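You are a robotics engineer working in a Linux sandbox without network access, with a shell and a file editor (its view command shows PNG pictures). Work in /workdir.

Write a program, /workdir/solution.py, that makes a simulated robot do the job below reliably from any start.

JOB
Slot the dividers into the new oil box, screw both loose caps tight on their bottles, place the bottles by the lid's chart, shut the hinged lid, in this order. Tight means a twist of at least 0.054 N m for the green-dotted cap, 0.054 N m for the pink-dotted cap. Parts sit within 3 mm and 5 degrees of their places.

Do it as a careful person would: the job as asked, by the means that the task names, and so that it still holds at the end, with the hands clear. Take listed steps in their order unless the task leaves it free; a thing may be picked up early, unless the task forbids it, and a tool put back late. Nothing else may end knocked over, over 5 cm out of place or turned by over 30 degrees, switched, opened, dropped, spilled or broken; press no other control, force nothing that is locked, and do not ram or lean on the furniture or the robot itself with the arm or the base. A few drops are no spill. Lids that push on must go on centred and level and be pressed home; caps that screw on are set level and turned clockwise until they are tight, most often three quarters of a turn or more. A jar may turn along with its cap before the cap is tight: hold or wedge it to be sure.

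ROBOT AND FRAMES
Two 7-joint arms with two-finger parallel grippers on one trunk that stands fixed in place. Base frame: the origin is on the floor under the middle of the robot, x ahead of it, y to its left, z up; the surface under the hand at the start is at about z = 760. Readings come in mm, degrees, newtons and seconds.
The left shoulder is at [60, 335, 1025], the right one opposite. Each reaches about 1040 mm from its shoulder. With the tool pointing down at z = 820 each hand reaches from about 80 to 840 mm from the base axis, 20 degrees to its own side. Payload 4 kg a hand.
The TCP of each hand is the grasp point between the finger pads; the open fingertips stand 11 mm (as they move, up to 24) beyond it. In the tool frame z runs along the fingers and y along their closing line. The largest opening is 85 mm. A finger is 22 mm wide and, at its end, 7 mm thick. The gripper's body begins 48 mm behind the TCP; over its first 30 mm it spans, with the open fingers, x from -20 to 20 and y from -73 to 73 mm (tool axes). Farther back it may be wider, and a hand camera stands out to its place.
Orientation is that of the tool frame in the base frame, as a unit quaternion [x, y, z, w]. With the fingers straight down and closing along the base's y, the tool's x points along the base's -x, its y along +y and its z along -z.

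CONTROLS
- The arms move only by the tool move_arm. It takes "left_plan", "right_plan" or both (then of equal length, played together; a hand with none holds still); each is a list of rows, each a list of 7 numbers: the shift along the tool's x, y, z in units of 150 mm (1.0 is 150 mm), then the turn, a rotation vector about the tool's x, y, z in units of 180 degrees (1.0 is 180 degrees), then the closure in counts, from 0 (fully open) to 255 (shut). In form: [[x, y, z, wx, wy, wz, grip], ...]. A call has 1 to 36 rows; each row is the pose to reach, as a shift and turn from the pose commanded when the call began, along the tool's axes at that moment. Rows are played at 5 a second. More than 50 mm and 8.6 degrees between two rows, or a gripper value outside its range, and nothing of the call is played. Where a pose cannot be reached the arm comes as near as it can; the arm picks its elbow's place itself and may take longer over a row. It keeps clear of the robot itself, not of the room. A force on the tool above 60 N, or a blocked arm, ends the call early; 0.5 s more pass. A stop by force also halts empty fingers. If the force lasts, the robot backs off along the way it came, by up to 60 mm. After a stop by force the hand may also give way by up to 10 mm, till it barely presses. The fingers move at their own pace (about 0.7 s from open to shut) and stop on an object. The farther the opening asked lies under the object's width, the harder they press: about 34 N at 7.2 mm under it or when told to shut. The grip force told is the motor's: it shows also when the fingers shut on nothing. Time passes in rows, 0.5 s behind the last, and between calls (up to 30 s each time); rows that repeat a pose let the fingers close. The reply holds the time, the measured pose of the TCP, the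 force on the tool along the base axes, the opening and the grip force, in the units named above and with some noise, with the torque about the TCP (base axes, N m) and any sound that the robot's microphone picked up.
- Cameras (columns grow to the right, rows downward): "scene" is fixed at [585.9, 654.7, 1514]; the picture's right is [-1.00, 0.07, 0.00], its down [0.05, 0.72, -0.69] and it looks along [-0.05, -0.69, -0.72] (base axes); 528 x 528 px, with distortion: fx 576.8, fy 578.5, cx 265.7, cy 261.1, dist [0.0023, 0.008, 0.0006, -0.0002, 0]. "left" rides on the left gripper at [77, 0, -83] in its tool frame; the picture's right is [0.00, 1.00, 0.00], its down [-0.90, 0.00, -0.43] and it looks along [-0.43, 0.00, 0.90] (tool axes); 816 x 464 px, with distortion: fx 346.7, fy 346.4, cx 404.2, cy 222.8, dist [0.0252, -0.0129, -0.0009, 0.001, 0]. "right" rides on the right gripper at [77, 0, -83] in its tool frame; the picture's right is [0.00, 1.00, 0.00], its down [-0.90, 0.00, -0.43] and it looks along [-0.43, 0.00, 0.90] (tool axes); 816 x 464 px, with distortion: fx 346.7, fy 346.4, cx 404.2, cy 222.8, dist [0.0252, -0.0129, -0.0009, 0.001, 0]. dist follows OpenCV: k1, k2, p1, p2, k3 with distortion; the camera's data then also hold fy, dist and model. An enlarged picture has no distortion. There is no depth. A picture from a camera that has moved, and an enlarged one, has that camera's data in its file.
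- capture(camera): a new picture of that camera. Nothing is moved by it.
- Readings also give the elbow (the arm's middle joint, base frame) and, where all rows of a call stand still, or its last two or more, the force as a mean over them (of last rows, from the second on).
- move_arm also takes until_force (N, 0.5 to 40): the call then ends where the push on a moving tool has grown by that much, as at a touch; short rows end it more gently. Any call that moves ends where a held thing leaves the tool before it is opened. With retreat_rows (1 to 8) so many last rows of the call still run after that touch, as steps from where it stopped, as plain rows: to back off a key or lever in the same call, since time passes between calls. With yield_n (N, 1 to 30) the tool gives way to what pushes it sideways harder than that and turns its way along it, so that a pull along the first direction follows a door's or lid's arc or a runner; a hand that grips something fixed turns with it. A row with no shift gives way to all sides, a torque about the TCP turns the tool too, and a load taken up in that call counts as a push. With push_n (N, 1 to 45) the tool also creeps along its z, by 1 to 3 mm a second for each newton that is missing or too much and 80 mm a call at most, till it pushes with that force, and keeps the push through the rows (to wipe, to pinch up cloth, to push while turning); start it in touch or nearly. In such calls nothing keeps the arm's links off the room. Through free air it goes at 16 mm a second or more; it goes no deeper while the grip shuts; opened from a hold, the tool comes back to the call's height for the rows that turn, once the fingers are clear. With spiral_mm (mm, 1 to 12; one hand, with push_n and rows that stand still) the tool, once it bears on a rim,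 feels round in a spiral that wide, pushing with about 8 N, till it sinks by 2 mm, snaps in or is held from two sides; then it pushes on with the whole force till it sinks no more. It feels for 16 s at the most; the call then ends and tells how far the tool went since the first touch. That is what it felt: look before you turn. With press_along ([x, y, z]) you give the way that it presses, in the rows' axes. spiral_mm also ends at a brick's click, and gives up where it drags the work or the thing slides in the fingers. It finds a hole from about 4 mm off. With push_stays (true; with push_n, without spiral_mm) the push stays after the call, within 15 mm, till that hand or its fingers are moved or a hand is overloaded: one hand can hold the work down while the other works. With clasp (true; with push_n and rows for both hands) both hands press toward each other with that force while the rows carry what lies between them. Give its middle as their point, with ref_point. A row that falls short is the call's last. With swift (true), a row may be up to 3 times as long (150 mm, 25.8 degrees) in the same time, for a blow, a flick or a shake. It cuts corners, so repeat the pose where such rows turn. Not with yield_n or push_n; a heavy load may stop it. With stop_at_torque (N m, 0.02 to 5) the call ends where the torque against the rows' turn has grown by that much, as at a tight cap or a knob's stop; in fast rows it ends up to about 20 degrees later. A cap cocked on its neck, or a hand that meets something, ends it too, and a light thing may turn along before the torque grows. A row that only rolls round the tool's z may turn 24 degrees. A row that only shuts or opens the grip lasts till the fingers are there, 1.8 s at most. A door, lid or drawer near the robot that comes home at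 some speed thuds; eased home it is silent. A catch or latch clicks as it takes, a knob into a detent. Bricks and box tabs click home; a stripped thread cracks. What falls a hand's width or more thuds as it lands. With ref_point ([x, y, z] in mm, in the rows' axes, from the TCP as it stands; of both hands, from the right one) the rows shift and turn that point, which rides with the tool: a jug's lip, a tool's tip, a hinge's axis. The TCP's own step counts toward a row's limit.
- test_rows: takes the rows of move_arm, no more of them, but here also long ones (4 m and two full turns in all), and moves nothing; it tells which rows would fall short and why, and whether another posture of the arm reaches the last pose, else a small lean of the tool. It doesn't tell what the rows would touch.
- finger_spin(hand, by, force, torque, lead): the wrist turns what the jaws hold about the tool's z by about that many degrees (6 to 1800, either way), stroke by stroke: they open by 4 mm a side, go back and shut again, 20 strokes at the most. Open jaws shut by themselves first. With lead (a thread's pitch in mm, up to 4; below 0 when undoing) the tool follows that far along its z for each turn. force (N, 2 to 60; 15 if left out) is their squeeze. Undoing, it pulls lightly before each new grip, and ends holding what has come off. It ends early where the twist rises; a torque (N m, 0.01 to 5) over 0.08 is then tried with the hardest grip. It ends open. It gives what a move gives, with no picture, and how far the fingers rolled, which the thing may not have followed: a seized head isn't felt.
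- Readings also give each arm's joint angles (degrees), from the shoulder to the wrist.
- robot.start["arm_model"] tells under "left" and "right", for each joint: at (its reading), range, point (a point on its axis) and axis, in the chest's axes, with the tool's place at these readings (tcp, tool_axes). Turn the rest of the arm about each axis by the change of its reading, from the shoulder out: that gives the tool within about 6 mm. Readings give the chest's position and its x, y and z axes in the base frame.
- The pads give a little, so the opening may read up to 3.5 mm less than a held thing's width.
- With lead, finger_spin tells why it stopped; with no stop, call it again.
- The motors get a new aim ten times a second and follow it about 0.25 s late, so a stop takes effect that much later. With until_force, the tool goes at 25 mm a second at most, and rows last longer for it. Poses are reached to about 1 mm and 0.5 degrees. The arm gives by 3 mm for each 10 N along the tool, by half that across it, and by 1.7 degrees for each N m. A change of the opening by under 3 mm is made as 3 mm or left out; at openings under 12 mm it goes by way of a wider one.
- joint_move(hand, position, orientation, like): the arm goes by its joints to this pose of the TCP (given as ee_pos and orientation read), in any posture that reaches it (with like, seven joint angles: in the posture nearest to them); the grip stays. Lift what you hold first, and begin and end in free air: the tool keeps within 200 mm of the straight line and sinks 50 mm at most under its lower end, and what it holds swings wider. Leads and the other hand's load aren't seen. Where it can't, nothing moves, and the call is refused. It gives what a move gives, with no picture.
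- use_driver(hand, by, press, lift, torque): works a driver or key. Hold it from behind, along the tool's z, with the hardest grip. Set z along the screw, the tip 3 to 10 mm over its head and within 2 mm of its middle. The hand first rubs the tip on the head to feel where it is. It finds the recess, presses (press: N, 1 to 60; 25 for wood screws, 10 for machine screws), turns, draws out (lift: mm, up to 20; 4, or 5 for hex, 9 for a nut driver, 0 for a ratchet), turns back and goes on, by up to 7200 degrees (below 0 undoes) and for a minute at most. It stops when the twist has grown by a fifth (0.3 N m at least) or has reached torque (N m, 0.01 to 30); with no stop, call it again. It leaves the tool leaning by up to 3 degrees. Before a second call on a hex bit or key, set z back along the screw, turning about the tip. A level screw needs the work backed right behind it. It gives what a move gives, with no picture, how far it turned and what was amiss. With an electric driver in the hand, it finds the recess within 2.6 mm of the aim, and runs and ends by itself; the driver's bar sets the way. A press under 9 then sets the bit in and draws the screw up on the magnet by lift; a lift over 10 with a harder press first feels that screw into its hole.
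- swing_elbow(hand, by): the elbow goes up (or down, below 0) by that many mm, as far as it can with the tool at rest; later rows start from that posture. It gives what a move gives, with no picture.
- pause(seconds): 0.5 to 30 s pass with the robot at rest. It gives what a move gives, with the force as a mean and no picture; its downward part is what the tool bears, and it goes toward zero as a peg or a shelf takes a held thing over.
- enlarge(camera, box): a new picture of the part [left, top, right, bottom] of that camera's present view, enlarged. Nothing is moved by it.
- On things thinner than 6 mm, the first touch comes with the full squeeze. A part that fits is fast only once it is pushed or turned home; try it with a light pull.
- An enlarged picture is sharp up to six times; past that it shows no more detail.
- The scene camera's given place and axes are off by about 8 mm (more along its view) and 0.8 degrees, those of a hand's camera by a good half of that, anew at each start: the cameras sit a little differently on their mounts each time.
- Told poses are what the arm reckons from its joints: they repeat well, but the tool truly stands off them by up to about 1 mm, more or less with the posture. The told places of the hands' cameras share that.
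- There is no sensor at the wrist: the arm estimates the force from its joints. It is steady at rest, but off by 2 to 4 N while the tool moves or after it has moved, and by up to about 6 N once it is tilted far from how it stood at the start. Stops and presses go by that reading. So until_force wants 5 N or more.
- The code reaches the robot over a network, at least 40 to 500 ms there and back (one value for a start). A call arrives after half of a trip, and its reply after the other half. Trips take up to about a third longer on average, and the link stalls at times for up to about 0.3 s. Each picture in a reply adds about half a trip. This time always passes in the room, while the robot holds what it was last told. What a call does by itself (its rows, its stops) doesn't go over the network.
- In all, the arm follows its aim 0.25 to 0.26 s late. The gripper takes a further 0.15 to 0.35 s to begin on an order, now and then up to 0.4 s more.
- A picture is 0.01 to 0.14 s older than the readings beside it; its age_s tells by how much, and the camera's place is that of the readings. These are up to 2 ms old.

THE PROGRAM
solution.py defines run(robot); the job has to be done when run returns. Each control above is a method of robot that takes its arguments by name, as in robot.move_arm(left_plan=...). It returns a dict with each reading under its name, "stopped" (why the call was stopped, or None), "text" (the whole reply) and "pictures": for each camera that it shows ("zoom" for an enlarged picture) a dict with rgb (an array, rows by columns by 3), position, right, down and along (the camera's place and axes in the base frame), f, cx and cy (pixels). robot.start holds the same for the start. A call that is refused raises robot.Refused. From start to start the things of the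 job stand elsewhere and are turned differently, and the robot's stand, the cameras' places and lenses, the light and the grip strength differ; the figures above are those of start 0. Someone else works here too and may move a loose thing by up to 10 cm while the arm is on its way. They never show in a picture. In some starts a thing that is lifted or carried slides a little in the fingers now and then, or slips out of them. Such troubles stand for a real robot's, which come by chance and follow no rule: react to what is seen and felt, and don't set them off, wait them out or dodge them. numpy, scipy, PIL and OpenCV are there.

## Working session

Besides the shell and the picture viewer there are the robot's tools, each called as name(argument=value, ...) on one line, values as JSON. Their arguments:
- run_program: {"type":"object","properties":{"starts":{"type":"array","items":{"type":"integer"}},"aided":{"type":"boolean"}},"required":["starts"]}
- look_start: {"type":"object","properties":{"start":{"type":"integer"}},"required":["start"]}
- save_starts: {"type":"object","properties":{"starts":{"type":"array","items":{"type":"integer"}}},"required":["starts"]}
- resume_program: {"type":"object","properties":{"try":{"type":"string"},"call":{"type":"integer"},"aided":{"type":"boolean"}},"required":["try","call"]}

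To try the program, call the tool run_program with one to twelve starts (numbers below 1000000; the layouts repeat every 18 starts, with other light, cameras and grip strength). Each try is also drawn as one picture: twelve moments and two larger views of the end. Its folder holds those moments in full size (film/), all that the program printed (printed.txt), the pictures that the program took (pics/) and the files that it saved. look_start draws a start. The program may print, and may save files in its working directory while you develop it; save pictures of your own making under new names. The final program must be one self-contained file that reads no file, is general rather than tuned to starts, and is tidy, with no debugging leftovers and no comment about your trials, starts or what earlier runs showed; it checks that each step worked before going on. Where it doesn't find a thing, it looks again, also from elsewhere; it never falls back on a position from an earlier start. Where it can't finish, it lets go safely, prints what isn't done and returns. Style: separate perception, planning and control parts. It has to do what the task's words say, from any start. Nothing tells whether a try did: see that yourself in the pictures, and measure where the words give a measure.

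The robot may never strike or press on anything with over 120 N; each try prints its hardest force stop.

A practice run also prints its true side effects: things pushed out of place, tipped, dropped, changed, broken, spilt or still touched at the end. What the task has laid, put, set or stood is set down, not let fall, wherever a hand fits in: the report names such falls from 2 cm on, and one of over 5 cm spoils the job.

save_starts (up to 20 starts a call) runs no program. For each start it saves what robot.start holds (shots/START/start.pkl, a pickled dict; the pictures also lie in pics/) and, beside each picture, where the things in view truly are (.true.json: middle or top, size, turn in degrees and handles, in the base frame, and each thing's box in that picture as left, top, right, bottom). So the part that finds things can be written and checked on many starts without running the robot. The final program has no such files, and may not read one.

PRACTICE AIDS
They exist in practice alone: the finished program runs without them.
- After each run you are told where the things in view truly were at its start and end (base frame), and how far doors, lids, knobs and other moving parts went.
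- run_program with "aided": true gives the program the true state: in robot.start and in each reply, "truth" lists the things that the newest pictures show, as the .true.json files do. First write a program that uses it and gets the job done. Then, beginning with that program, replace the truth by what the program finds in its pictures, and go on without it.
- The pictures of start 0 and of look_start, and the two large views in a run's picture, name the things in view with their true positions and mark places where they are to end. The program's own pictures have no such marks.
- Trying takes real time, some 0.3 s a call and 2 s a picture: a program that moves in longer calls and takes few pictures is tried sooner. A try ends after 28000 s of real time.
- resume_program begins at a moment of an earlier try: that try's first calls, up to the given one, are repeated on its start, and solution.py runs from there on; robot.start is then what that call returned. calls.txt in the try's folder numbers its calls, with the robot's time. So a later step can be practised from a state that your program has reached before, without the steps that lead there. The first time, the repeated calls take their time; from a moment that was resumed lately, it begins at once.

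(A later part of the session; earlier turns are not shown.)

run_program(starts=[900,901,902,903,904,905,906,907,908,909,910,911])

```text
start 900: the program ran to its end; ended at 1174 s after 783 calls; force stops 0; side effects: none; picture: runs/040_start900/film.png
truly, at the start (base frame, mm): long divider middle [660.0, -215.0, 785.0], turned -90.0 degrees; short divider middle [560.0, -215.0, 785.0], turned -90.0 degrees; long divider middle [610.0, -215.0, 785.0], turned -90.0 degrees; short divider middle [510.0, -215.0, 785.0], turned -90.0 degrees; patchouli oil bottle middle [600.0, 163.0, 799.0], turned -115.0 degrees; lime oil bottle middle [540.0, 105.0, 797.0], turned -78.0 degrees; clove oil bottle middle [660.0, 105.0, 799.0], turned -91.0 degrees; jasmine oil bottle middle [660.0, 221.0, 799.0], turned -104.0 degrees; chamomile oil bottle middle [608.0, 297.0, 773.0], turned -6.0 degrees; rose oil bottle middle [540.0, 159.0, 797.0], turned -80.0 degrees; pepper oil bottle middle [600.0, 101.0, 799.0], turned -93.0 degrees; mandarin oil bottle middle [544.0, 299.0, 772.0], turned 173.0 degrees; juniper oil bottle middle [660.0, 159.0, 799.0], turned -69.0 degrees; green-dotted cap middle [432.0, 130.0, 770.0], turned -97.0 degrees; pink-dotted cap middle [495.0, 183.0, 778.0], turned -113.0 degrees; hinged lid middle [703.0, -20.0, 868.0], turned to 108.0 degrees (shut 0.0, open 108.0)
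truly, at the end (base frame, mm): long divider middle [590.0, -4.0, 790.0], turned 0.0 degrees; short divider middle [610.0, -23.0, 790.0], turned -90.0 degrees; long divider middle [590.0, -41.0, 790.0], turned 0.0 degrees; short divider middle [570.0, -23.0, 790.0], turned -90.0 degrees; patchouli oil bottle middle [629.0, 15.0, 804.0], turned -40.0 degrees; lime oil bottle middle [629.0, -22.0, 802.0], turned -150.0 degrees; clove oil bottle middle [630.0, -60.0, 804.0], turned -136.0 degrees; jasmine oil bottle middle [591.0, 14.0, 804.0], turned -134.0 degrees; chamomile oil bottle middle [590.0, -22.0, 804.0], turned -89.0 degrees; rose oil bottle middle [590.0, -59.0, 802.0], turned 156.0 degrees; pepper oil bottle middle [551.0, 15.0, 804.0], turned -123.0 degrees; mandarin oil bottle middle [550.0, -23.0, 804.0], turned -160.0 degrees; juniper oil bottle middle [550.0, -59.0, 804.0], turned -98.0 degrees; green-dotted cap middle [629.0, -23.0, 825.0], turned -24.0 degrees; pink-dotted cap middle [590.0, -59.0, 825.0], turned 93.0 degrees; hinged lid middle [590.0, -23.0, 840.0], turned to -0.0 degrees (shut 0.0, open 108.0)
truly, parts that move: hinged lid turns from 0 (shut) to 108 (open) degrees: 108 at the start, -0 to 108 on the way, -0 at the end
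Done: finding the box and reading its chart
Done: slotting the dividers
Done: screwing the caps tight
Done: placing the bottles
Done: shutting the lid

start 901: the program ran to its end; ended at 972 s after 663 calls; force stops 0; side effects: none; picture: runs/040_start901/film.png
truly, at the start (base frame, mm): long divider middle [560.0, -265.0, 785.0], turned -90.0 degrees; short divider middle [460.0, -265.0, 785.0], turned -90.0 degrees; long divider middle [510.0, -265.0, 785.0], turned -90.0 degrees; short divider middle [410.0, -265.0, 785.0], turned -90.0 degrees; patchouli oil bottle middle [500.0, 113.0, 799.0], turned -115.0 degrees; lime oil bottle middle [440.0, 55.0, 797.0], turned -78.0 degrees; clove oil bottle middle [560.0, 55.0, 799.0], turned -91.0 degrees; jasmine oil bottle middle [560.0, 171.0, 799.0], turned -104.0 degrees; chamomile oil bottle middle [541.0, 253.0, 772.0], turned -177.0 degrees; rose oil bottle middle [402.0, 100.0, 797.0], turned -25.0 degrees; pepper oil bottle middle [500.0, 51.0, 799.0], turned -93.0 degrees; mandarin oil bottle middle [462.0, 203.0, 799.0], turned -41.0 degrees; juniper oil bottle middle [560.0, 109.0, 799.0], turned -69.0 degrees; green-dotted cap middle [384.0, 12.0, 778.0], turned -172.0 degrees; pink-dotted cap middle [352.0, 105.0, 778.0], turned -176.0 degrees; hinged lid middle [603.0, -70.0, 868.0], turned to 108.0 degrees (shut 0.0, open 108.0)
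truly, at the end (base frame, mm): long divider middle [490.0, -52.0, 790.0], turned 0.0 degrees; short divider middle [510.0, -71.0, 790.0], turned -90.0 degrees; long divider middle [490.0, -89.0, 790.0], turned 0.0 degrees; short divider middle [470.0, -71.0, 790.0], turned -90.0 degrees; patchouli oil bottle middle [529.0, -33.0, 804.0], turned -18.0 degrees; lime oil bottle middle [530.0, -70.0, 802.0], turned -155.0 degrees; clove oil bottle middle [530.0, -107.0, 804.0], turned -121.0 degrees; jasmine oil bottle middle [491.0, -34.0, 804.0], turned -126.0 degrees; chamomile oil bottle middle [490.0, -70.0, 804.0], turned -170.0 degrees; rose oil bottle middle [491.0, -107.0, 802.0], turned -129.0 degrees; pepper oil bottle middle [451.0, -34.0, 804.0], turned -78.0 degrees; mandarin oil bottle middle [451.0, -69.0, 804.0], turned -71.0 degrees; juniper oil bottle middle [451.0, -106.0, 804.0], turned -84.0 degrees; green-dotted cap middle [530.0, -70.0, 825.0], turned 49.0 degrees; pink-dotted cap middle [491.0, -107.0, 825.0], turned 52.0 degrees; hinged lid middle [490.0, -70.0, 840.0], turned to -0.0 degrees (shut 0.0, open 108.0)
truly, parts that move: hinged lid turns from 0 (shut) to 108 (open) degrees: 108 at the start, -0 to 108 on the way, -0 at the end
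Done: finding the box and reading its chart
Done: slotting the dividers
Done: screwing the caps tight
Done: placing the bottles
Done: shutting the lid

start 902: the program ran to its end; ended at 1088 s after 694 calls; force stops 0; side effects: none; picture: runs/040_start902/film.png
truly, at the start (base frame, mm): long divider middle [560.0, -215.0, 785.0], turned -90.0 degrees; short divider middle [460.0, -215.0, 785.0], turned -90.0 degrees; long divider middle [510.0, -215.0, 785.0], turned -90.0 degrees; short divider middle [410.0, -215.0, 785.0], turned -90.0 degrees; patchouli oil bottle middle [493.0, 156.0, 799.0], turned -98.0 degrees; lime oil bottle middle [428.0, 116.0, 797.0], turned 76.0 degrees; clove oil bottle middle [560.0, 105.0, 799.0], turned -91.0 degrees; jasmine oil bottle middle [563.0, 301.0, 790.0], turned -167.0 degrees; chamomile oil bottle middle [511.0, 247.0, 799.0], turned 51.0 degrees; rose oil bottle middle [440.0, 159.0, 797.0], turned -80.0 degrees; pepper oil bottle middle [493.0, 109.0, 799.0], turned 74.0 degrees; mandarin oil bottle middle [404.0, 236.0, 799.0], turned -19.0 degrees; juniper oil bottle middle [560.0, 159.0, 799.0], turned -69.0 degrees; green-dotted cap middle [370.0, 121.0, 778.0], turned 88.0 degrees; pink-dotted cap middle [325.0, 175.0, 769.0], turned 152.0 degrees; hinged lid middle [603.0, -20.0, 868.0], turned to 108.0 degrees (shut 0.0, open 108.0)
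truly, at the end (base frame, mm): long divider middle [491.0, -2.0, 790.0], turned 0.0 degrees; short divider middle [511.0, -21.0, 790.0], turned -90.0 degrees; long divider middle [491.0, -39.0, 790.0], turned 0.0 degrees; short divider middle [471.0, -21.0, 790.0], turned -90.0 degrees; patchouli oil bottle middle [529.0, 17.0, 804.0], turned -23.0 degrees; lime oil bottle middle [531.0, -20.0, 802.0], turned -25.0 degrees; clove oil bottle middle [532.0, -58.0, 804.0], turned -91.0 degrees; jasmine oil bottle middle [491.0, 16.0, 804.0], turned 148.0 degrees; chamomile oil bottle middle [490.0, -20.0, 804.0], turned 27.0 degrees; rose oil bottle middle [492.0, -57.0, 802.0], turned 100.0 degrees; pepper oil bottle middle [451.0, 17.0, 804.0], turned 89.0 degrees; mandarin oil bottle middle [451.0, -21.0, 804.0], turned -49.0 degrees; juniper oil bottle middle [451.0, -58.0, 804.0], turned -79.0 degrees; green-dotted cap middle [531.0, -20.0, 825.0], turned -37.0 degrees; pink-dotted cap middle [492.0, -57.0, 825.0], turned -62.0 degrees; hinged lid middle [490.0, -20.0, 840.0], turned to -0.0 degrees (shut 0.0, open 108.0)
truly, parts that move: hinged lid turns from 0 (shut) to 108 (open) degrees: 108 at the start, -0 to 108 on the way, -0 at the end
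Done: finding the box and reading its chart
Done: slotting the dividers
Done: screwing the caps tight
Setback: the thing met something before it was down
Done: placing the bottles
Done: shutting the lid

start 903: the program ran to its end; ended at 1177 s after 693 calls; force stops 0; side effects: none; picture: runs/040_start903/film.png
truly, at the start (base frame, mm): long divider middle [610.0, -215.0, 785.0], turned -90.0 degrees; short divider middle [510.0, -215.0, 785.0], turned -90.0 degrees; long divider middle [560.0, -215.0, 785.0], turned -90.0 degrees; short divider middle [460.0, -215.0, 785.0], turned -90.0 degrees; patchouli oil bottle middle [550.0, 163.0, 799.0], turned -115.0 degrees; lime oil bottle middle [486.0, 74.0, 797.0], turned 103.0 degrees; clove oil bottle middle [593.0, 120.0, 799.0], turned 85.0 degrees; jasmine oil bottle middle [617.0, 253.0, 799.0], turned -33.0 degrees; chamomile oil bottle middle [550.0, 217.0, 799.0], turned -67.0 degrees; rose oil bottle middle [490.0, 159.0, 797.0], turned -80.0 degrees; pepper oil bottle middle [550.0, 101.0, 799.0], turned -93.0 degrees; mandarin oil bottle middle [470.0, 240.0, 799.0], turned -171.0 degrees; juniper oil bottle middle [634.0, 169.0, 799.0], turned -18.0 degrees; green-dotted cap middle [441.0, 3.0, 778.0], turned -69.0 degrees; pink-dotted cap middle [433.0, 159.0, 778.0], turned -90.0 degrees; hinged lid middle [653.0, -20.0, 868.0], turned to 108.0 degrees (shut 0.0, open 108.0)
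truly, at the end (base frame, mm): long divider middle [540.0, -2.0, 790.0], turned 0.0 degrees; short divider middle [561.0, -21.0, 790.0], turned -90.0 degrees; long divider middle [540.0, -39.0, 790.0], turned 0.0 degrees; short divider middle [521.0, -21.0, 790.0], turned -90.0 degrees; patchouli oil bottle middle [581.0, 16.0, 804.0], turned -149.0 degrees; lime oil bottle middle [582.0, -20.0, 802.0], turned 69.0 degrees; clove oil bottle middle [581.0, -57.0, 804.0], turned 40.0 degrees; jasmine oil bottle middle [542.0, 15.0, 804.0], turned -63.0 degrees; chamomile oil bottle middle [540.0, -21.0, 804.0], turned -97.0 degrees; rose oil bottle middle [542.0, -57.0, 802.0], turned 175.0 degrees; pepper oil bottle middle [502.0, 15.0, 804.0], turned -123.0 degrees; mandarin oil bottle middle [501.0, -22.0, 804.0], turned 144.0 degrees; juniper oil bottle middle [502.0, -57.0, 804.0], turned -50.0 degrees; green-dotted cap middle [582.0, -20.0, 825.0], turned -160.0 degrees; pink-dotted cap middle [542.0, -57.0, 825.0], turned 150.0 degrees; hinged lid middle [540.0, -21.0, 840.0], turned to -0.0 degrees (shut 0.0, open 108.0)
truly, parts that move: hinged lid turns from 0 (shut) to 108 (open) degrees: 108 at the start, -0 to 108 on the way, -0 at the end
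Done: finding the box and reading its chart
Done: slotting the dividers
Done: screwing the caps tight
Done: placing the bottles
Done: shutting the lid

start 904: the program ran to its end; ended at 1835 s after 1063 calls; force stops 0; side effects: none; picture: runs/040_start904/film.png
truly, at the start (base frame, mm): long divider middle [610.0, -115.0, 785.0], turned -90.0 degrees; short divider middle [510.0, -115.0, 785.0], turned -90.0 degrees; long divider middle [560.0, -115.0, 785.0], turned -90.0 degrees; short divider middle [460.0, -115.0, 785.0], turned -90.0 degrees; patchouli oil bottle middle [550.0, 263.0, 799.0], turned -115.0 degrees; lime oil bottle middle [497.0, 190.0, 797.0], turned 24.0 degrees; clove oil bottle middle [610.0, 205.0, 799.0], turned -91.0 degrees; jasmine oil bottle middle [654.0, 397.0, 773.0], turned -168.0 degrees; chamomile oil bottle middle [550.0, 317.0, 799.0], turned -67.0 degrees; rose oil bottle middle [490.0, 259.0, 797.0], turned -80.0 degrees; pepper oil bottle middle [550.0, 201.0, 799.0], turned -93.0 degrees; mandarin oil bottle middle [402.0, 337.0, 799.0], turned -60.0 degrees; juniper oil bottle middle [610.0, 259.0, 799.0], turned -69.0 degrees; green-dotted cap middle [379.0, 178.0, 769.0], turned -62.0 degrees; pink-dotted cap middle [381.0, 279.0, 769.0], turned 157.0 degrees; hinged lid middle [653.0, 80.0, 868.0], turned to 108.0 degrees (shut 0.0, open 108.0)
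truly, at the end (base frame, mm): long divider middle [540.0, 98.0, 790.0], turned 0.0 degrees; short divider middle [560.0, 79.0, 790.0], turned -90.0 degrees; long divider middle [540.0, 61.0, 790.0], turned 0.0 degrees; short divider middle [521.0, 79.0, 790.0], turned -90.0 degrees; patchouli oil bottle middle [580.0, 117.0, 804.0], turned -55.0 degrees; lime oil bottle middle [580.0, 80.0, 802.0], turned -56.0 degrees; clove oil bottle middle [581.0, 43.0, 804.0], turned -136.0 degrees; jasmine oil bottle middle [706.0, 381.0, 773.0], turned 163.0 degrees; chamomile oil bottle middle [542.0, 81.0, 804.0], turned -112.0 degrees; rose oil bottle middle [540.0, 44.0, 802.0], turned 159.0 degrees; pepper oil bottle middle [501.0, 116.0, 804.0], turned -123.0 degrees; mandarin oil bottle middle [502.0, 80.0, 804.0], turned -119.0 degrees; juniper oil bottle middle [501.0, 43.0, 804.0], turned -84.0 degrees; green-dotted cap middle [580.0, 80.0, 825.0], turned 175.0 degrees; pink-dotted cap middle [540.0, 44.0, 825.0], turned -28.0 degrees; hinged lid middle [653.0, 80.0, 868.0], turned to 108.0 degrees (shut 0.0, open 108.0)
truly, parts that move: hinged lid turns from 0 (shut) to 108 (open) degrees: 108 at the start, 108 to 108 on the way, 108 at the end
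Done: finding the box and reading its chart
Done: slotting the dividers
Done: screwing the caps tight
Setback: the thing is not where it was
Setback: not all bottles and caps are in sight
Setback: not all bottles and caps are in sight
Setback: not all bottles and caps are in sight
Setback: not all bottles and caps are in sight
Setback: not all bottles and caps are in sight
Setback: not all bottles and caps are in sight
Setback: not all bottles and caps are in sight
Setback: not all bottles and caps are in sight
Setback: not all bottles and caps are in sight
Setback: not all bottles and caps are in sight
Setback: not all bottles and caps are in sight
Not done: placing the bottles
Not done: shutting the lid

start 905: the program ran to its end; ended at 1380 s after 758 calls; force stops 0; side effects: none; picture: runs/040_start905/film.png
truly, at the start (base frame, mm): long divider middle [710.0, -165.0, 785.0], turned -90.0 degrees; short divider middle [610.0, -165.0, 785.0], turned -90.0 degrees; long divider middle [660.0, -165.0, 785.0], turned -90.0 degrees; short divider middle [560.0, -165.0, 785.0], turned -90.0 degrees; patchouli oil bottle middle [650.0, 213.0, 799.0], turned -115.0 degrees; lime oil bottle middle [587.0, 140.0, 797.0], turned -163.0 degrees; clove oil bottle middle [710.0, 155.0, 799.0], turned -91.0 degrees; jasmine oil bottle middle [730.0, 343.0, 772.0], turned -1.0 degrees; chamomile oil bottle middle [651.0, 298.0, 799.0], turned -112.0 degrees; rose oil bottle middle [590.0, 209.0, 797.0], turned -80.0 degrees; pepper oil bottle middle [637.0, 171.0, 799.0], turned -1.0 degrees; mandarin oil bottle middle [567.0, 303.0, 799.0], turned 28.0 degrees; juniper oil bottle middle [704.0, 223.0, 799.0], turned -116.0 degrees; green-dotted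 cap middle [504.0, 127.0, 778.0], turned -27.0 degrees; pink-dotted cap middle [475.0, 236.0, 770.0], turned 88.0 degrees; hinged lid middle [753.0, 30.0, 868.0], turned to 108.0 degrees (shut 0.0, open 108.0)
truly, at the end (base frame, mm): long divider middle [640.0, 48.0, 790.0], turned -180.0 degrees; short divider middle [660.0, 29.0, 790.0], turned -90.0 degrees; long divider middle [640.0, 11.0, 790.0], turned 0.0 degrees; short divider middle [620.0, 29.0, 790.0], turned -90.0 degrees; patchouli oil bottle middle [679.0, 67.0, 804.0], turned -40.0 degrees; lime oil bottle middle [681.0, 29.0, 802.0], turned 106.0 degrees; clove oil bottle middle [679.0, -8.0, 804.0], turned -136.0 degrees; jasmine oil bottle middle [641.0, 66.0, 804.0], turned -75.0 degrees; chamomile oil bottle middle [641.0, 29.0, 804.0], turned -157.0 degrees; rose oil bottle middle [641.0, -7.0, 802.0], turned 161.0 degrees; pepper oil bottle middle [601.0, 67.0, 804.0], turned 44.0 degrees; mandarin oil bottle middle [601.0, 29.0, 804.0], turned -18.0 degrees; juniper oil bottle middle [601.0, -6.0, 804.0], turned -131.0 degrees; green-dotted cap middle [681.0, 29.0, 825.0], turned -133.0 degrees; pink-dotted cap middle [641.0, -7.0, 825.0], turned -155.0 degrees; hinged lid middle [640.0, 30.0, 840.0], turned to -0.0 degrees (shut 0.0, open 108.0)
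truly, parts that move: hinged lid turns from 0 (shut) to 108 (open) degrees: 108 at the start, -0 to 108 on the way, -0 at the end
Done: finding the box and reading its chart
Done: slotting the dividers
Done: screwing the caps tight
Done: placing the bottles
Done: shutting the lid

start 906: the program ran to its end; ended at 1236 s after 629 calls; force stops 0; side effects: none; picture: runs/040_start906/film.png
truly, at the start (base frame, mm): long divider middle [560.0, -165.0, 785.0], turned -90.0 degrees; short divider middle [460.0, -165.0, 785.0], turned -90.0 degrees; long divider middle [510.0, -165.0, 785.0], turned -90.0 degrees; short divider middle [410.0, -165.0, 785.0], turned -90.0 degrees; patchouli oil bottle middle [500.0, 213.0, 799.0], turned -115.0 degrees; lime oil bottle middle [439.0, 139.0, 797.0], turned -81.0 degrees; clove oil bottle middle [556.0, 136.0, 799.0], turned 137.0 degrees; jasmine oil bottle middle [537.0, 380.0, 790.0], turned -19.0 degrees; chamomile oil bottle middle [532.0, 272.0, 799.0], turned 95.0 degrees; rose oil bottle middle [416.0, 198.0, 797.0], turned -80.0 degrees; pepper oil bottle middle [497.0, 122.0, 799.0], turned 68.0 degrees; mandarin oil bottle middle [399.0, 246.0, 799.0], turned -11.0 degrees; juniper oil bottle middle [587.0, 228.0, 799.0], turned 14.0 degrees; green-dotted cap middle [352.0, 141.0, 778.0], turned 115.0 degrees; pink-dotted cap middle [329.0, 227.0, 769.0], turned -104.0 degrees; hinged lid middle [603.0, 30.0, 868.0], turned to 108.0 degrees (shut 0.0, open 108.0)
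truly, at the end (base frame, mm): long divider middle [490.0, 47.0, 790.0], turned 0.0 degrees; short divider middle [510.0, 29.0, 790.0], turned -90.0 degrees; long divider middle [490.0, 10.0, 790.0], turned 0.0 degrees; short divider middle [470.0, 28.0, 790.0], turned -90.0 degrees; patchouli oil bottle middle [530.0, 65.0, 804.0], turned -145.0 degrees; lime oil bottle middle [530.0, 28.0, 802.0], turned -171.0 degrees; clove oil bottle middle [529.0, -7.0, 804.0], turned 91.0 degrees; jasmine oil bottle middle [490.0, 66.0, 804.0], turned -63.0 degrees; chamomile oil bottle middle [491.0, 29.0, 804.0], turned 65.0 degrees; rose oil bottle middle [491.0, -8.0, 802.0], turned 164.0 degrees; pepper oil bottle middle [451.0, 65.0, 804.0], turned 113.0 degrees; mandarin oil bottle middle [451.0, 28.0, 804.0], turned -41.0 degrees; juniper oil bottle middle [452.0, -7.0, 804.0], turned -16.0 degrees; green-dotted cap middle [530.0, 28.0, 825.0], turned 17.0 degrees; pink-dotted cap middle [491.0, -8.0, 825.0], turned 93.0 degrees; hinged lid middle [490.0, 29.0, 840.0], turned to -0.0 degrees (shut 0.0, open 108.0)
truly, parts that move: hinged lid turns from 0 (shut) to 108 (open) degrees: 108 at the start, -0 to 108 on the way, -0 at the end
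Done: finding the box and reading its chart
Done: slotting the dividers
Done: screwing the caps tight
Done: placing the bottles
Done: shutting the lid

start 907: the program ran to its end; ended at 1287 s after 810 calls; force stops 0; side effects: none; picture: runs/040_start907/film.png
truly, at the start (base frame, mm): long divider middle [660.0, -115.0, 785.0], turned -90.0 degrees; short divider middle [560.0, -115.0, 785.0], turned -90.0 degrees; long divider middle [610.0, -115.0, 785.0], turned -90.0 degrees; short divider middle [510.0, -115.0, 785.0], turned -90.0 degrees; patchouli oil bottle middle [600.0, 263.0, 799.0], turned -115.0 degrees; lime oil bottle middle [527.0, 208.0, 797.0], turned -26.0 degrees; clove oil bottle middle [657.0, 173.0, 799.0], turned -151.0 degrees; jasmine oil bottle middle [705.0, 404.0, 790.0], turned 16.0 degrees; chamomile oil bottle middle [613.0, 428.0, 790.0], turned 137.0 degrees; rose oil bottle middle [540.0, 259.0, 797.0], turned -80.0 degrees; pepper oil bottle middle [617.0, 220.0, 799.0], turned -93.0 degrees; mandarin oil bottle middle [572.0, 341.0, 799.0], turned -2.0 degrees; juniper oil bottle middle [660.0, 259.0, 799.0], turned -69.0 degrees; green-dotted cap middle [465.0, 175.0, 778.0], turned 100.0 degrees; pink-dotted cap middle [495.0, 258.0, 778.0], turned -172.0 degrees; hinged lid middle [703.0, 80.0, 868.0], turned to 108.0 degrees (shut 0.0, open 108.0)
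truly, at the end (base frame, mm): long divider middle [590.0, 98.0, 790.0], turned 0.0 degrees; short divider middle [610.0, 79.0, 790.0], turned -90.0 degrees; long divider middle [590.0, 61.0, 790.0], turned 0.0 degrees; short divider middle [569.0, 79.0, 790.0], turned -90.0 degrees; patchouli oil bottle middle [629.0, 117.0, 804.0], turned -40.0 degrees; lime oil bottle middle [629.0, 80.0, 802.0], turned -103.0 degrees; clove oil bottle middle [630.0, 42.0, 804.0], turned -151.0 degrees; jasmine oil bottle middle [589.0, 115.0, 804.0], turned -29.0 degrees; chamomile oil bottle middle [589.0, 79.0, 804.0], turned 77.0 degrees; rose oil bottle middle [588.0, 43.0, 802.0], turned 157.0 degrees; pepper oil bottle middle [550.0, 116.0, 804.0], turned -108.0 degrees; mandarin oil bottle middle [549.0, 80.0, 804.0], turned -47.0 degrees; juniper oil bottle middle [551.0, 42.0, 804.0], turned -99.0 degrees; green-dotted cap middle [629.0, 80.0, 825.0], turned -2.0 degrees; pink-dotted cap middle [588.0, 43.0, 825.0], turned 49.0 degrees; hinged lid middle [590.0, 80.0, 840.0], turned to -0.0 degrees (shut 0.0, open 108.0)
truly, parts that move: hinged lid turns from 0 (shut) to 108 (open) degrees: 108 at the start, -0 to 108 on the way, -0 at the end
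Done: finding the box and reading its chart
Done: slotting the dividers
Done: screwing the caps tight
Done: placing the bottles
Done: shutting the lid

start 908: the program ran to its end; ended at 1337 s after 806 calls; force stops 0; side effects: none; picture: runs/040_start908/film.png
truly, at the start (base frame, mm): long divider middle [660.0, -165.0, 785.0], turned -90.0 degrees; short divider middle [560.0, -165.0, 785.0], turned -90.0 degrees; long divider middle [610.0, -165.0, 785.0], turned -90.0 degrees; short divider middle [510.0, -165.0, 785.0], turned -90.0 degrees; patchouli oil bottle middle [600.0, 213.0, 799.0], turned -115.0 degrees; lime oil bottle middle [507.0, 133.0, 797.0], turned -120.0 degrees; clove oil bottle middle [660.0, 155.0, 799.0], turned -91.0 degrees; jasmine oil bottle middle [660.0, 271.0, 799.0], turned -104.0 degrees; chamomile oil bottle middle [600.0, 267.0, 799.0], turned -67.0 degrees; rose oil bottle middle [526.0, 198.0, 797.0], turned 158.0 degrees; pepper oil bottle middle [616.0, 160.0, 799.0], turned -99.0 degrees; mandarin oil bottle middle [540.0, 271.0, 799.0], turned -106.0 degrees; juniper oil bottle middle [685.0, 221.0, 799.0], turned -139.0 degrees; green-dotted cap middle [491.0, 73.0, 778.0], turned -90.0 degrees; pink-dotted cap middle [432.0, 198.0, 770.0], turned -96.0 degrees; hinged lid middle [703.0, 30.0, 868.0], turned to 108.0 degrees (shut 0.0, open 108.0)
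truly, at the end (base frame, mm): long divider middle [591.0, 48.0, 790.0], turned 0.0 degrees; short divider middle [610.0, 29.0, 790.0], turned -90.0 degrees; long divider middle [590.0, 11.0, 790.0], turned 0.0 degrees; short divider middle [570.0, 29.0, 790.0], turned -90.0 degrees; patchouli oil bottle middle [631.0, 67.0, 804.0], turned -40.0 degrees; lime oil bottle middle [631.0, 30.0, 802.0], turned 168.0 degrees; clove oil bottle middle [631.0, -7.0, 804.0], turned -136.0 degrees; jasmine oil bottle middle [590.0, 67.0, 804.0], turned -149.0 degrees; chamomile oil bottle middle [591.0, 31.0, 804.0], turned -112.0 degrees; rose oil bottle middle [591.0, -6.0, 802.0], turned 42.0 degrees; pepper oil bottle middle [551.0, 68.0, 804.0], turned -114.0 degrees; mandarin oil bottle middle [551.0, 30.0, 804.0], turned -136.0 degrees; juniper oil bottle middle [551.0, -7.0, 804.0], turned -154.0 degrees; green-dotted cap middle [631.0, 30.0, 825.0], turned 164.0 degrees; pink-dotted cap middle [591.0, -6.0, 825.0], turned -35.0 degrees; hinged lid middle [590.0, 30.0, 840.0], turned to -0.0 degrees (shut 0.0, open 108.0)
truly, parts that move: hinged lid turns from 0 (shut) to 108 (open) degrees: 108 at the start, -0 to 108 on the way, -0 at the end
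Done: finding the box and reading its chart
Setback: the thing slipped out of the fingers
Done: slotting the dividers
Done: screwing the caps tight
Done: placing the bottles
Done: shutting the lid

start 909: the program ran to its end; ended at 1236 s after 751 calls; force stops 0; side effects: none; picture: runs/040_start909/film.png
truly, at the start (base frame, mm): long divider middle [560.0, -65.0, 785.0], turned -90.0 degrees; short divider middle [460.0, -65.0, 785.0], turned -90.0 degrees; long divider middle [510.0, -65.0, 785.0], turned -90.0 degrees; short divider middle [410.0, -65.0, 785.0], turned -90.0 degrees; patchouli oil bottle middle [500.0, 313.0, 799.0], turned -115.0 degrees; lime oil bottle middle [427.0, 243.0, 797.0], turned 29.0 degrees; clove oil bottle middle [560.0, 255.0, 799.0], turned -91.0 degrees; jasmine oil bottle middle [554.0, 440.0, 772.0], turned 179.0 degrees; chamomile oil bottle middle [531.0, 359.0, 799.0], turned -168.0 degrees; rose oil bottle middle [440.0, 309.0, 797.0], turned -80.0 degrees; pepper oil bottle middle [494.0, 221.0, 799.0], turned -82.0 degrees; mandarin oil bottle middle [442.0, 440.0, 772.0], turned -180.0 degrees; juniper oil bottle middle [571.0, 306.0, 799.0], turned 45.0 degrees; green-dotted cap middle [326.0, 264.0, 770.0], turned -80.0 degrees; pink-dotted cap middle [383.0, 309.0, 778.0], turned -90.0 degrees; hinged lid middle [603.0, 130.0, 868.0], turned to 108.0 degrees (shut 0.0, open 108.0)
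truly, at the end (base frame, mm): long divider middle [490.0, 148.0, 790.0], turned 0.0 degrees; short divider middle [510.0, 130.0, 790.0], turned -90.0 degrees; long divider middle [490.0, 111.0, 790.0], turned 0.0 degrees; short divider middle [470.0, 129.0, 790.0], turned -90.0 degrees; patchouli oil bottle middle [530.0, 167.0, 804.0], turned -55.0 degrees; lime oil bottle middle [530.0, 129.0, 802.0], turned -87.0 degrees; clove oil bottle middle [530.0, 93.0, 804.0], turned -136.0 degrees; jasmine oil bottle middle [490.0, 166.0, 804.0], turned 126.0 degrees; chamomile oil bottle middle [490.0, 130.0, 804.0], turned 147.0 degrees; rose oil bottle middle [490.0, 93.0, 802.0], turned 146.0 degrees; pepper oil bottle middle [450.0, 167.0, 804.0], turned -37.0 degrees; mandarin oil bottle middle [452.0, 130.0, 804.0], turned 169.0 degrees; juniper oil bottle middle [450.0, 93.0, 804.0], turned 15.0 degrees; green-dotted cap middle [530.0, 129.0, 825.0], turned 20.0 degrees; pink-dotted cap middle [490.0, 93.0, 825.0], turned 109.0 degrees; hinged lid middle [490.0, 130.0, 840.0], turned to -0.0 degrees (shut 0.0, open 108.0)
truly, parts that move: hinged lid turns from 0 (shut) to 108 (open) degrees: 108 at the start, -0 to 108 on the way, -0 at the end
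Done: finding the box and reading its chart
Done: slotting the dividers
Done: screwing the caps tight
Done: placing the bottles
Done: shutting the lid

start 910: the program ran to its end; ended at 1115 s after 713 calls; force stops 0; side effects: none; picture: runs/040_start910/film.png
truly, at the start (base frame, mm): long divider middle [610.0, -215.0, 785.0], turned -90.0 degrees; short divider middle [510.0, -215.0, 785.0], turned -90.0 degrees; long divider middle [560.0, -215.0, 785.0], turned -90.0 degrees; short divider middle [460.0, -215.0, 785.0], turned -90.0 degrees; patchouli oil bottle middle [550.0, 163.0, 799.0], turned -115.0 degrees; lime oil bottle middle [480.0, 83.0, 797.0], turned 58.0 degrees; clove oil bottle middle [610.0, 105.0, 799.0], turned -91.0 degrees; jasmine oil bottle middle [582.0, 322.0, 790.0], turned 66.0 degrees; chamomile oil bottle middle [586.0, 228.0, 799.0], turned -107.0 degrees; rose oil bottle middle [490.0, 159.0, 797.0], turned -80.0 degrees; pepper oil bottle middle [550.0, 101.0, 799.0], turned -93.0 degrees; mandarin oil bottle middle [511.0, 279.0, 790.0], turned -2.0 degrees; juniper oil bottle middle [610.0, 159.0, 799.0], turned -69.0 degrees; green-dotted cap middle [382.0, 84.0, 769.0], turned 171.0 degrees; pink-dotted cap middle [378.0, 150.0, 769.0], turned 38.0 degrees; hinged lid middle [653.0, -20.0, 868.0], turned to 108.0 degrees (shut 0.0, open 108.0)
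truly, at the end (base frame, mm): long divider middle [540.0, -3.0, 790.0], turned 0.0 degrees; short divider middle [560.0, -21.0, 790.0], turned -90.0 degrees; long divider middle [540.0, -40.0, 790.0], turned 0.0 degrees; short divider middle [520.0, -22.0, 790.0], turned -90.0 degrees; patchouli oil bottle middle [579.0, 15.0, 804.0], turned -40.0 degrees; lime oil bottle middle [579.0, -20.0, 802.0], turned -16.0 degrees; clove oil bottle middle [581.0, -58.0, 804.0], turned -121.0 degrees; jasmine oil bottle middle [541.0, 16.0, 804.0], turned 21.0 degrees; chamomile oil bottle middle [541.0, -21.0, 804.0], turned -138.0 degrees; rose oil bottle middle [541.0, -58.0, 802.0], turned 172.0 degrees; pepper oil bottle middle [501.0, 15.0, 804.0], turned -129.0 degrees; mandarin oil bottle middle [501.0, -22.0, 804.0], turned -47.0 degrees; juniper oil bottle middle [501.0, -58.0, 804.0], turned -94.0 degrees; green-dotted cap middle [579.0, -20.0, 825.0], turned 86.0 degrees; pink-dotted cap middle [541.0, -58.0, 825.0], turned -118.0 degrees; hinged lid middle [540.0, -21.0, 840.0], turned to -0.0 degrees (shut 0.0, open 108.0)
truly, parts that move: hinged lid turns from 0 (shut) to 108 (open) degrees: 108 at the start, -0 to 108 on the way, -0 at the end
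Done: finding the box and reading its chart
Setback: the thing slipped out of the fingers
Done: slotting the dividers
Done: screwing the caps tight
Done: placing the bottles
Done: shutting the lid

start 911: the program ran to its end; ended at 978 s after 632 calls; force stops 0; side effects: none; picture: runs/040_start911/film.png
truly, at the start (base frame, mm): long divider middle [610.0, -215.0, 785.0], turned -90.0 degrees; short divider middle [510.0, -215.0, 785.0], turned -90.0 degrees; long divider middle [560.0, -215.0, 785.0], turned -90.0 degrees; short divider middle [460.0, -215.0, 785.0], turned -90.0 degrees; patchouli oil bottle middle [550.0, 163.0, 799.0], turned -115.0 degrees; lime oil bottle middle [501.0, 78.0, 797.0], turned 79.0 degrees; clove oil bottle middle [610.0, 105.0, 799.0], turned -91.0 degrees; jasmine oil bottle middle [634.0, 221.0, 799.0], turned -17.0 degrees; chamomile oil bottle middle [557.0, 251.0, 799.0], turned 176.0 degrees; rose oil bottle middle [490.0, 159.0, 797.0], turned -80.0 degrees; pepper oil bottle middle [550.0, 101.0, 799.0], turned -93.0 degrees; mandarin oil bottle middle [516.0, 247.0, 799.0], turned -108.0 degrees; juniper oil bottle middle [632.0, 164.0, 799.0], turned 41.0 degrees; green-dotted cap middle [445.0, 71.0, 778.0], turned -36.0 degrees; pink-dotted cap middle [406.0, 160.0, 778.0], turned 167.0 degrees; hinged lid middle [653.0, -20.0, 868.0], turned to 108.0 degrees (shut 0.0, open 108.0)
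truly, at the end (base frame, mm): long divider middle [541.0, -3.0, 790.0], turned 0.0 degrees; short divider middle [561.0, -21.0, 790.0], turned -90.0 degrees; long divider middle [541.0, -39.0, 790.0], turned 0.0 degrees; short divider middle [521.0, -21.0, 790.0], turned -90.0 degrees; patchouli oil bottle middle [580.0, 16.0, 804.0], turned -40.0 degrees; lime oil bottle middle [582.0, -20.0, 802.0], turned 36.0 degrees; clove oil bottle middle [581.0, -57.0, 804.0], turned -121.0 degrees; jasmine oil bottle middle [541.0, 16.0, 804.0], turned -47.0 degrees; chamomile oil bottle middle [541.0, -20.0, 804.0], turned 148.0 degrees; rose oil bottle middle [541.0, -57.0, 802.0], turned 161.0 degrees; pepper oil bottle middle [501.0, 15.0, 804.0], turned -123.0 degrees; mandarin oil bottle middle [502.0, -20.0, 804.0], turned -153.0 degrees; juniper oil bottle middle [501.0, -57.0, 804.0], turned 5.0 degrees; green-dotted cap middle [582.0, -20.0, 825.0], turned -103.0 degrees; pink-dotted cap middle [541.0, -57.0, 825.0], turned 32.0 degrees; hinged lid middle [541.0, -21.0, 840.0], turned to -0.0 degrees (shut 0.0, open 108.0)
truly, parts that move: hinged lid turns from 0 (shut) to 108 (open) degrees: 108 at the start, -0 to 108 on the way, -0 at the end
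Done: finding the box and reading its chart
Done: slotting the dividers
Done: screwing the caps tight
Done: placing the bottles
Done: shutting the lid
```

```bash
cd /workdir; cmp solution.py old/solution_040.py && echo same; ls runs | tail -3; ls runs/040_start904/pics | grep png | tail -30 | tr '\n' ' '; echo; tail -45 runs/040_start904/calls.txt | cut -c1-170
```

```text
same
040_start909
040_start910
040_start911
927_left.png 929_zoom.png 931_zoom.png 934_left.png 936_zoom.png 938_zoom.png 941_left.png 943_zoom.png 945_zoom.png 951_left.png 953_zoom.png 955_zoom.png 958_left.png 960_zoom.png 962_zoom.png 965_left.png 967_zoom.png 969_zoom.png 972_left.png 974_zoom.png 976_zoom.png 979_left.png 981_zoom.png 983_zoom.png 986_left.png 988_zoom.png 990_zoom.png 995_left.png 997_zoom.png 999_zoom.png 
1019 1753.6 s move_arm
1020 1754.7 s pause
1021 1754.8 s capture
1022 1756.0 s pause
1023 1756.1 s enlarge
1024 1757.2 s pause
1025 1757.3 s enlarge
1026 1759.6 s move_arm
1027 1760.7 s pause
1028 1760.8 s capture
1029 1762.0 s pause
1030 1762.0 s enlarge
1031 1763.2 s pause
1032 1763.3 s enlarge
1033 1767.1 s move_arm
1034 1768.3 s pause
1035 1768.4 s capture
1036 1771.2 s pause
1037 1771.3 s enlarge
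1038 1772.5 s pause
1039 1772.6 s enlarge
1040 1775.2 s swing_elbow
1041 1778.8 s move_arm
1042 1779.9 s pause
1043 1780.0 s capture
1044 1781.2 s pause
1045 1781.2 s enlarge
1046 1782.4 s pause
1047 1782.5 s enlarge
1048 1794.3 s move_arm
1049 1795.4 s pause
1050 1795.5 s capture
1051 1796.6 s pause
1052 1796.7 s enlarge
1053 1797.8 s pause
1054 1797.9 s enlarge
1055 1811.5 s move_arm
1056 1812.6 s pause
1057 1812.7 s capture
1058 1813.8 s pause
1059 1813.9 s enlarge
1060 1815.1 s pause
1061 1815.1 s enlarge
1062 1832.0 s swing_elbow
1063 1834.9 s move_arm
```

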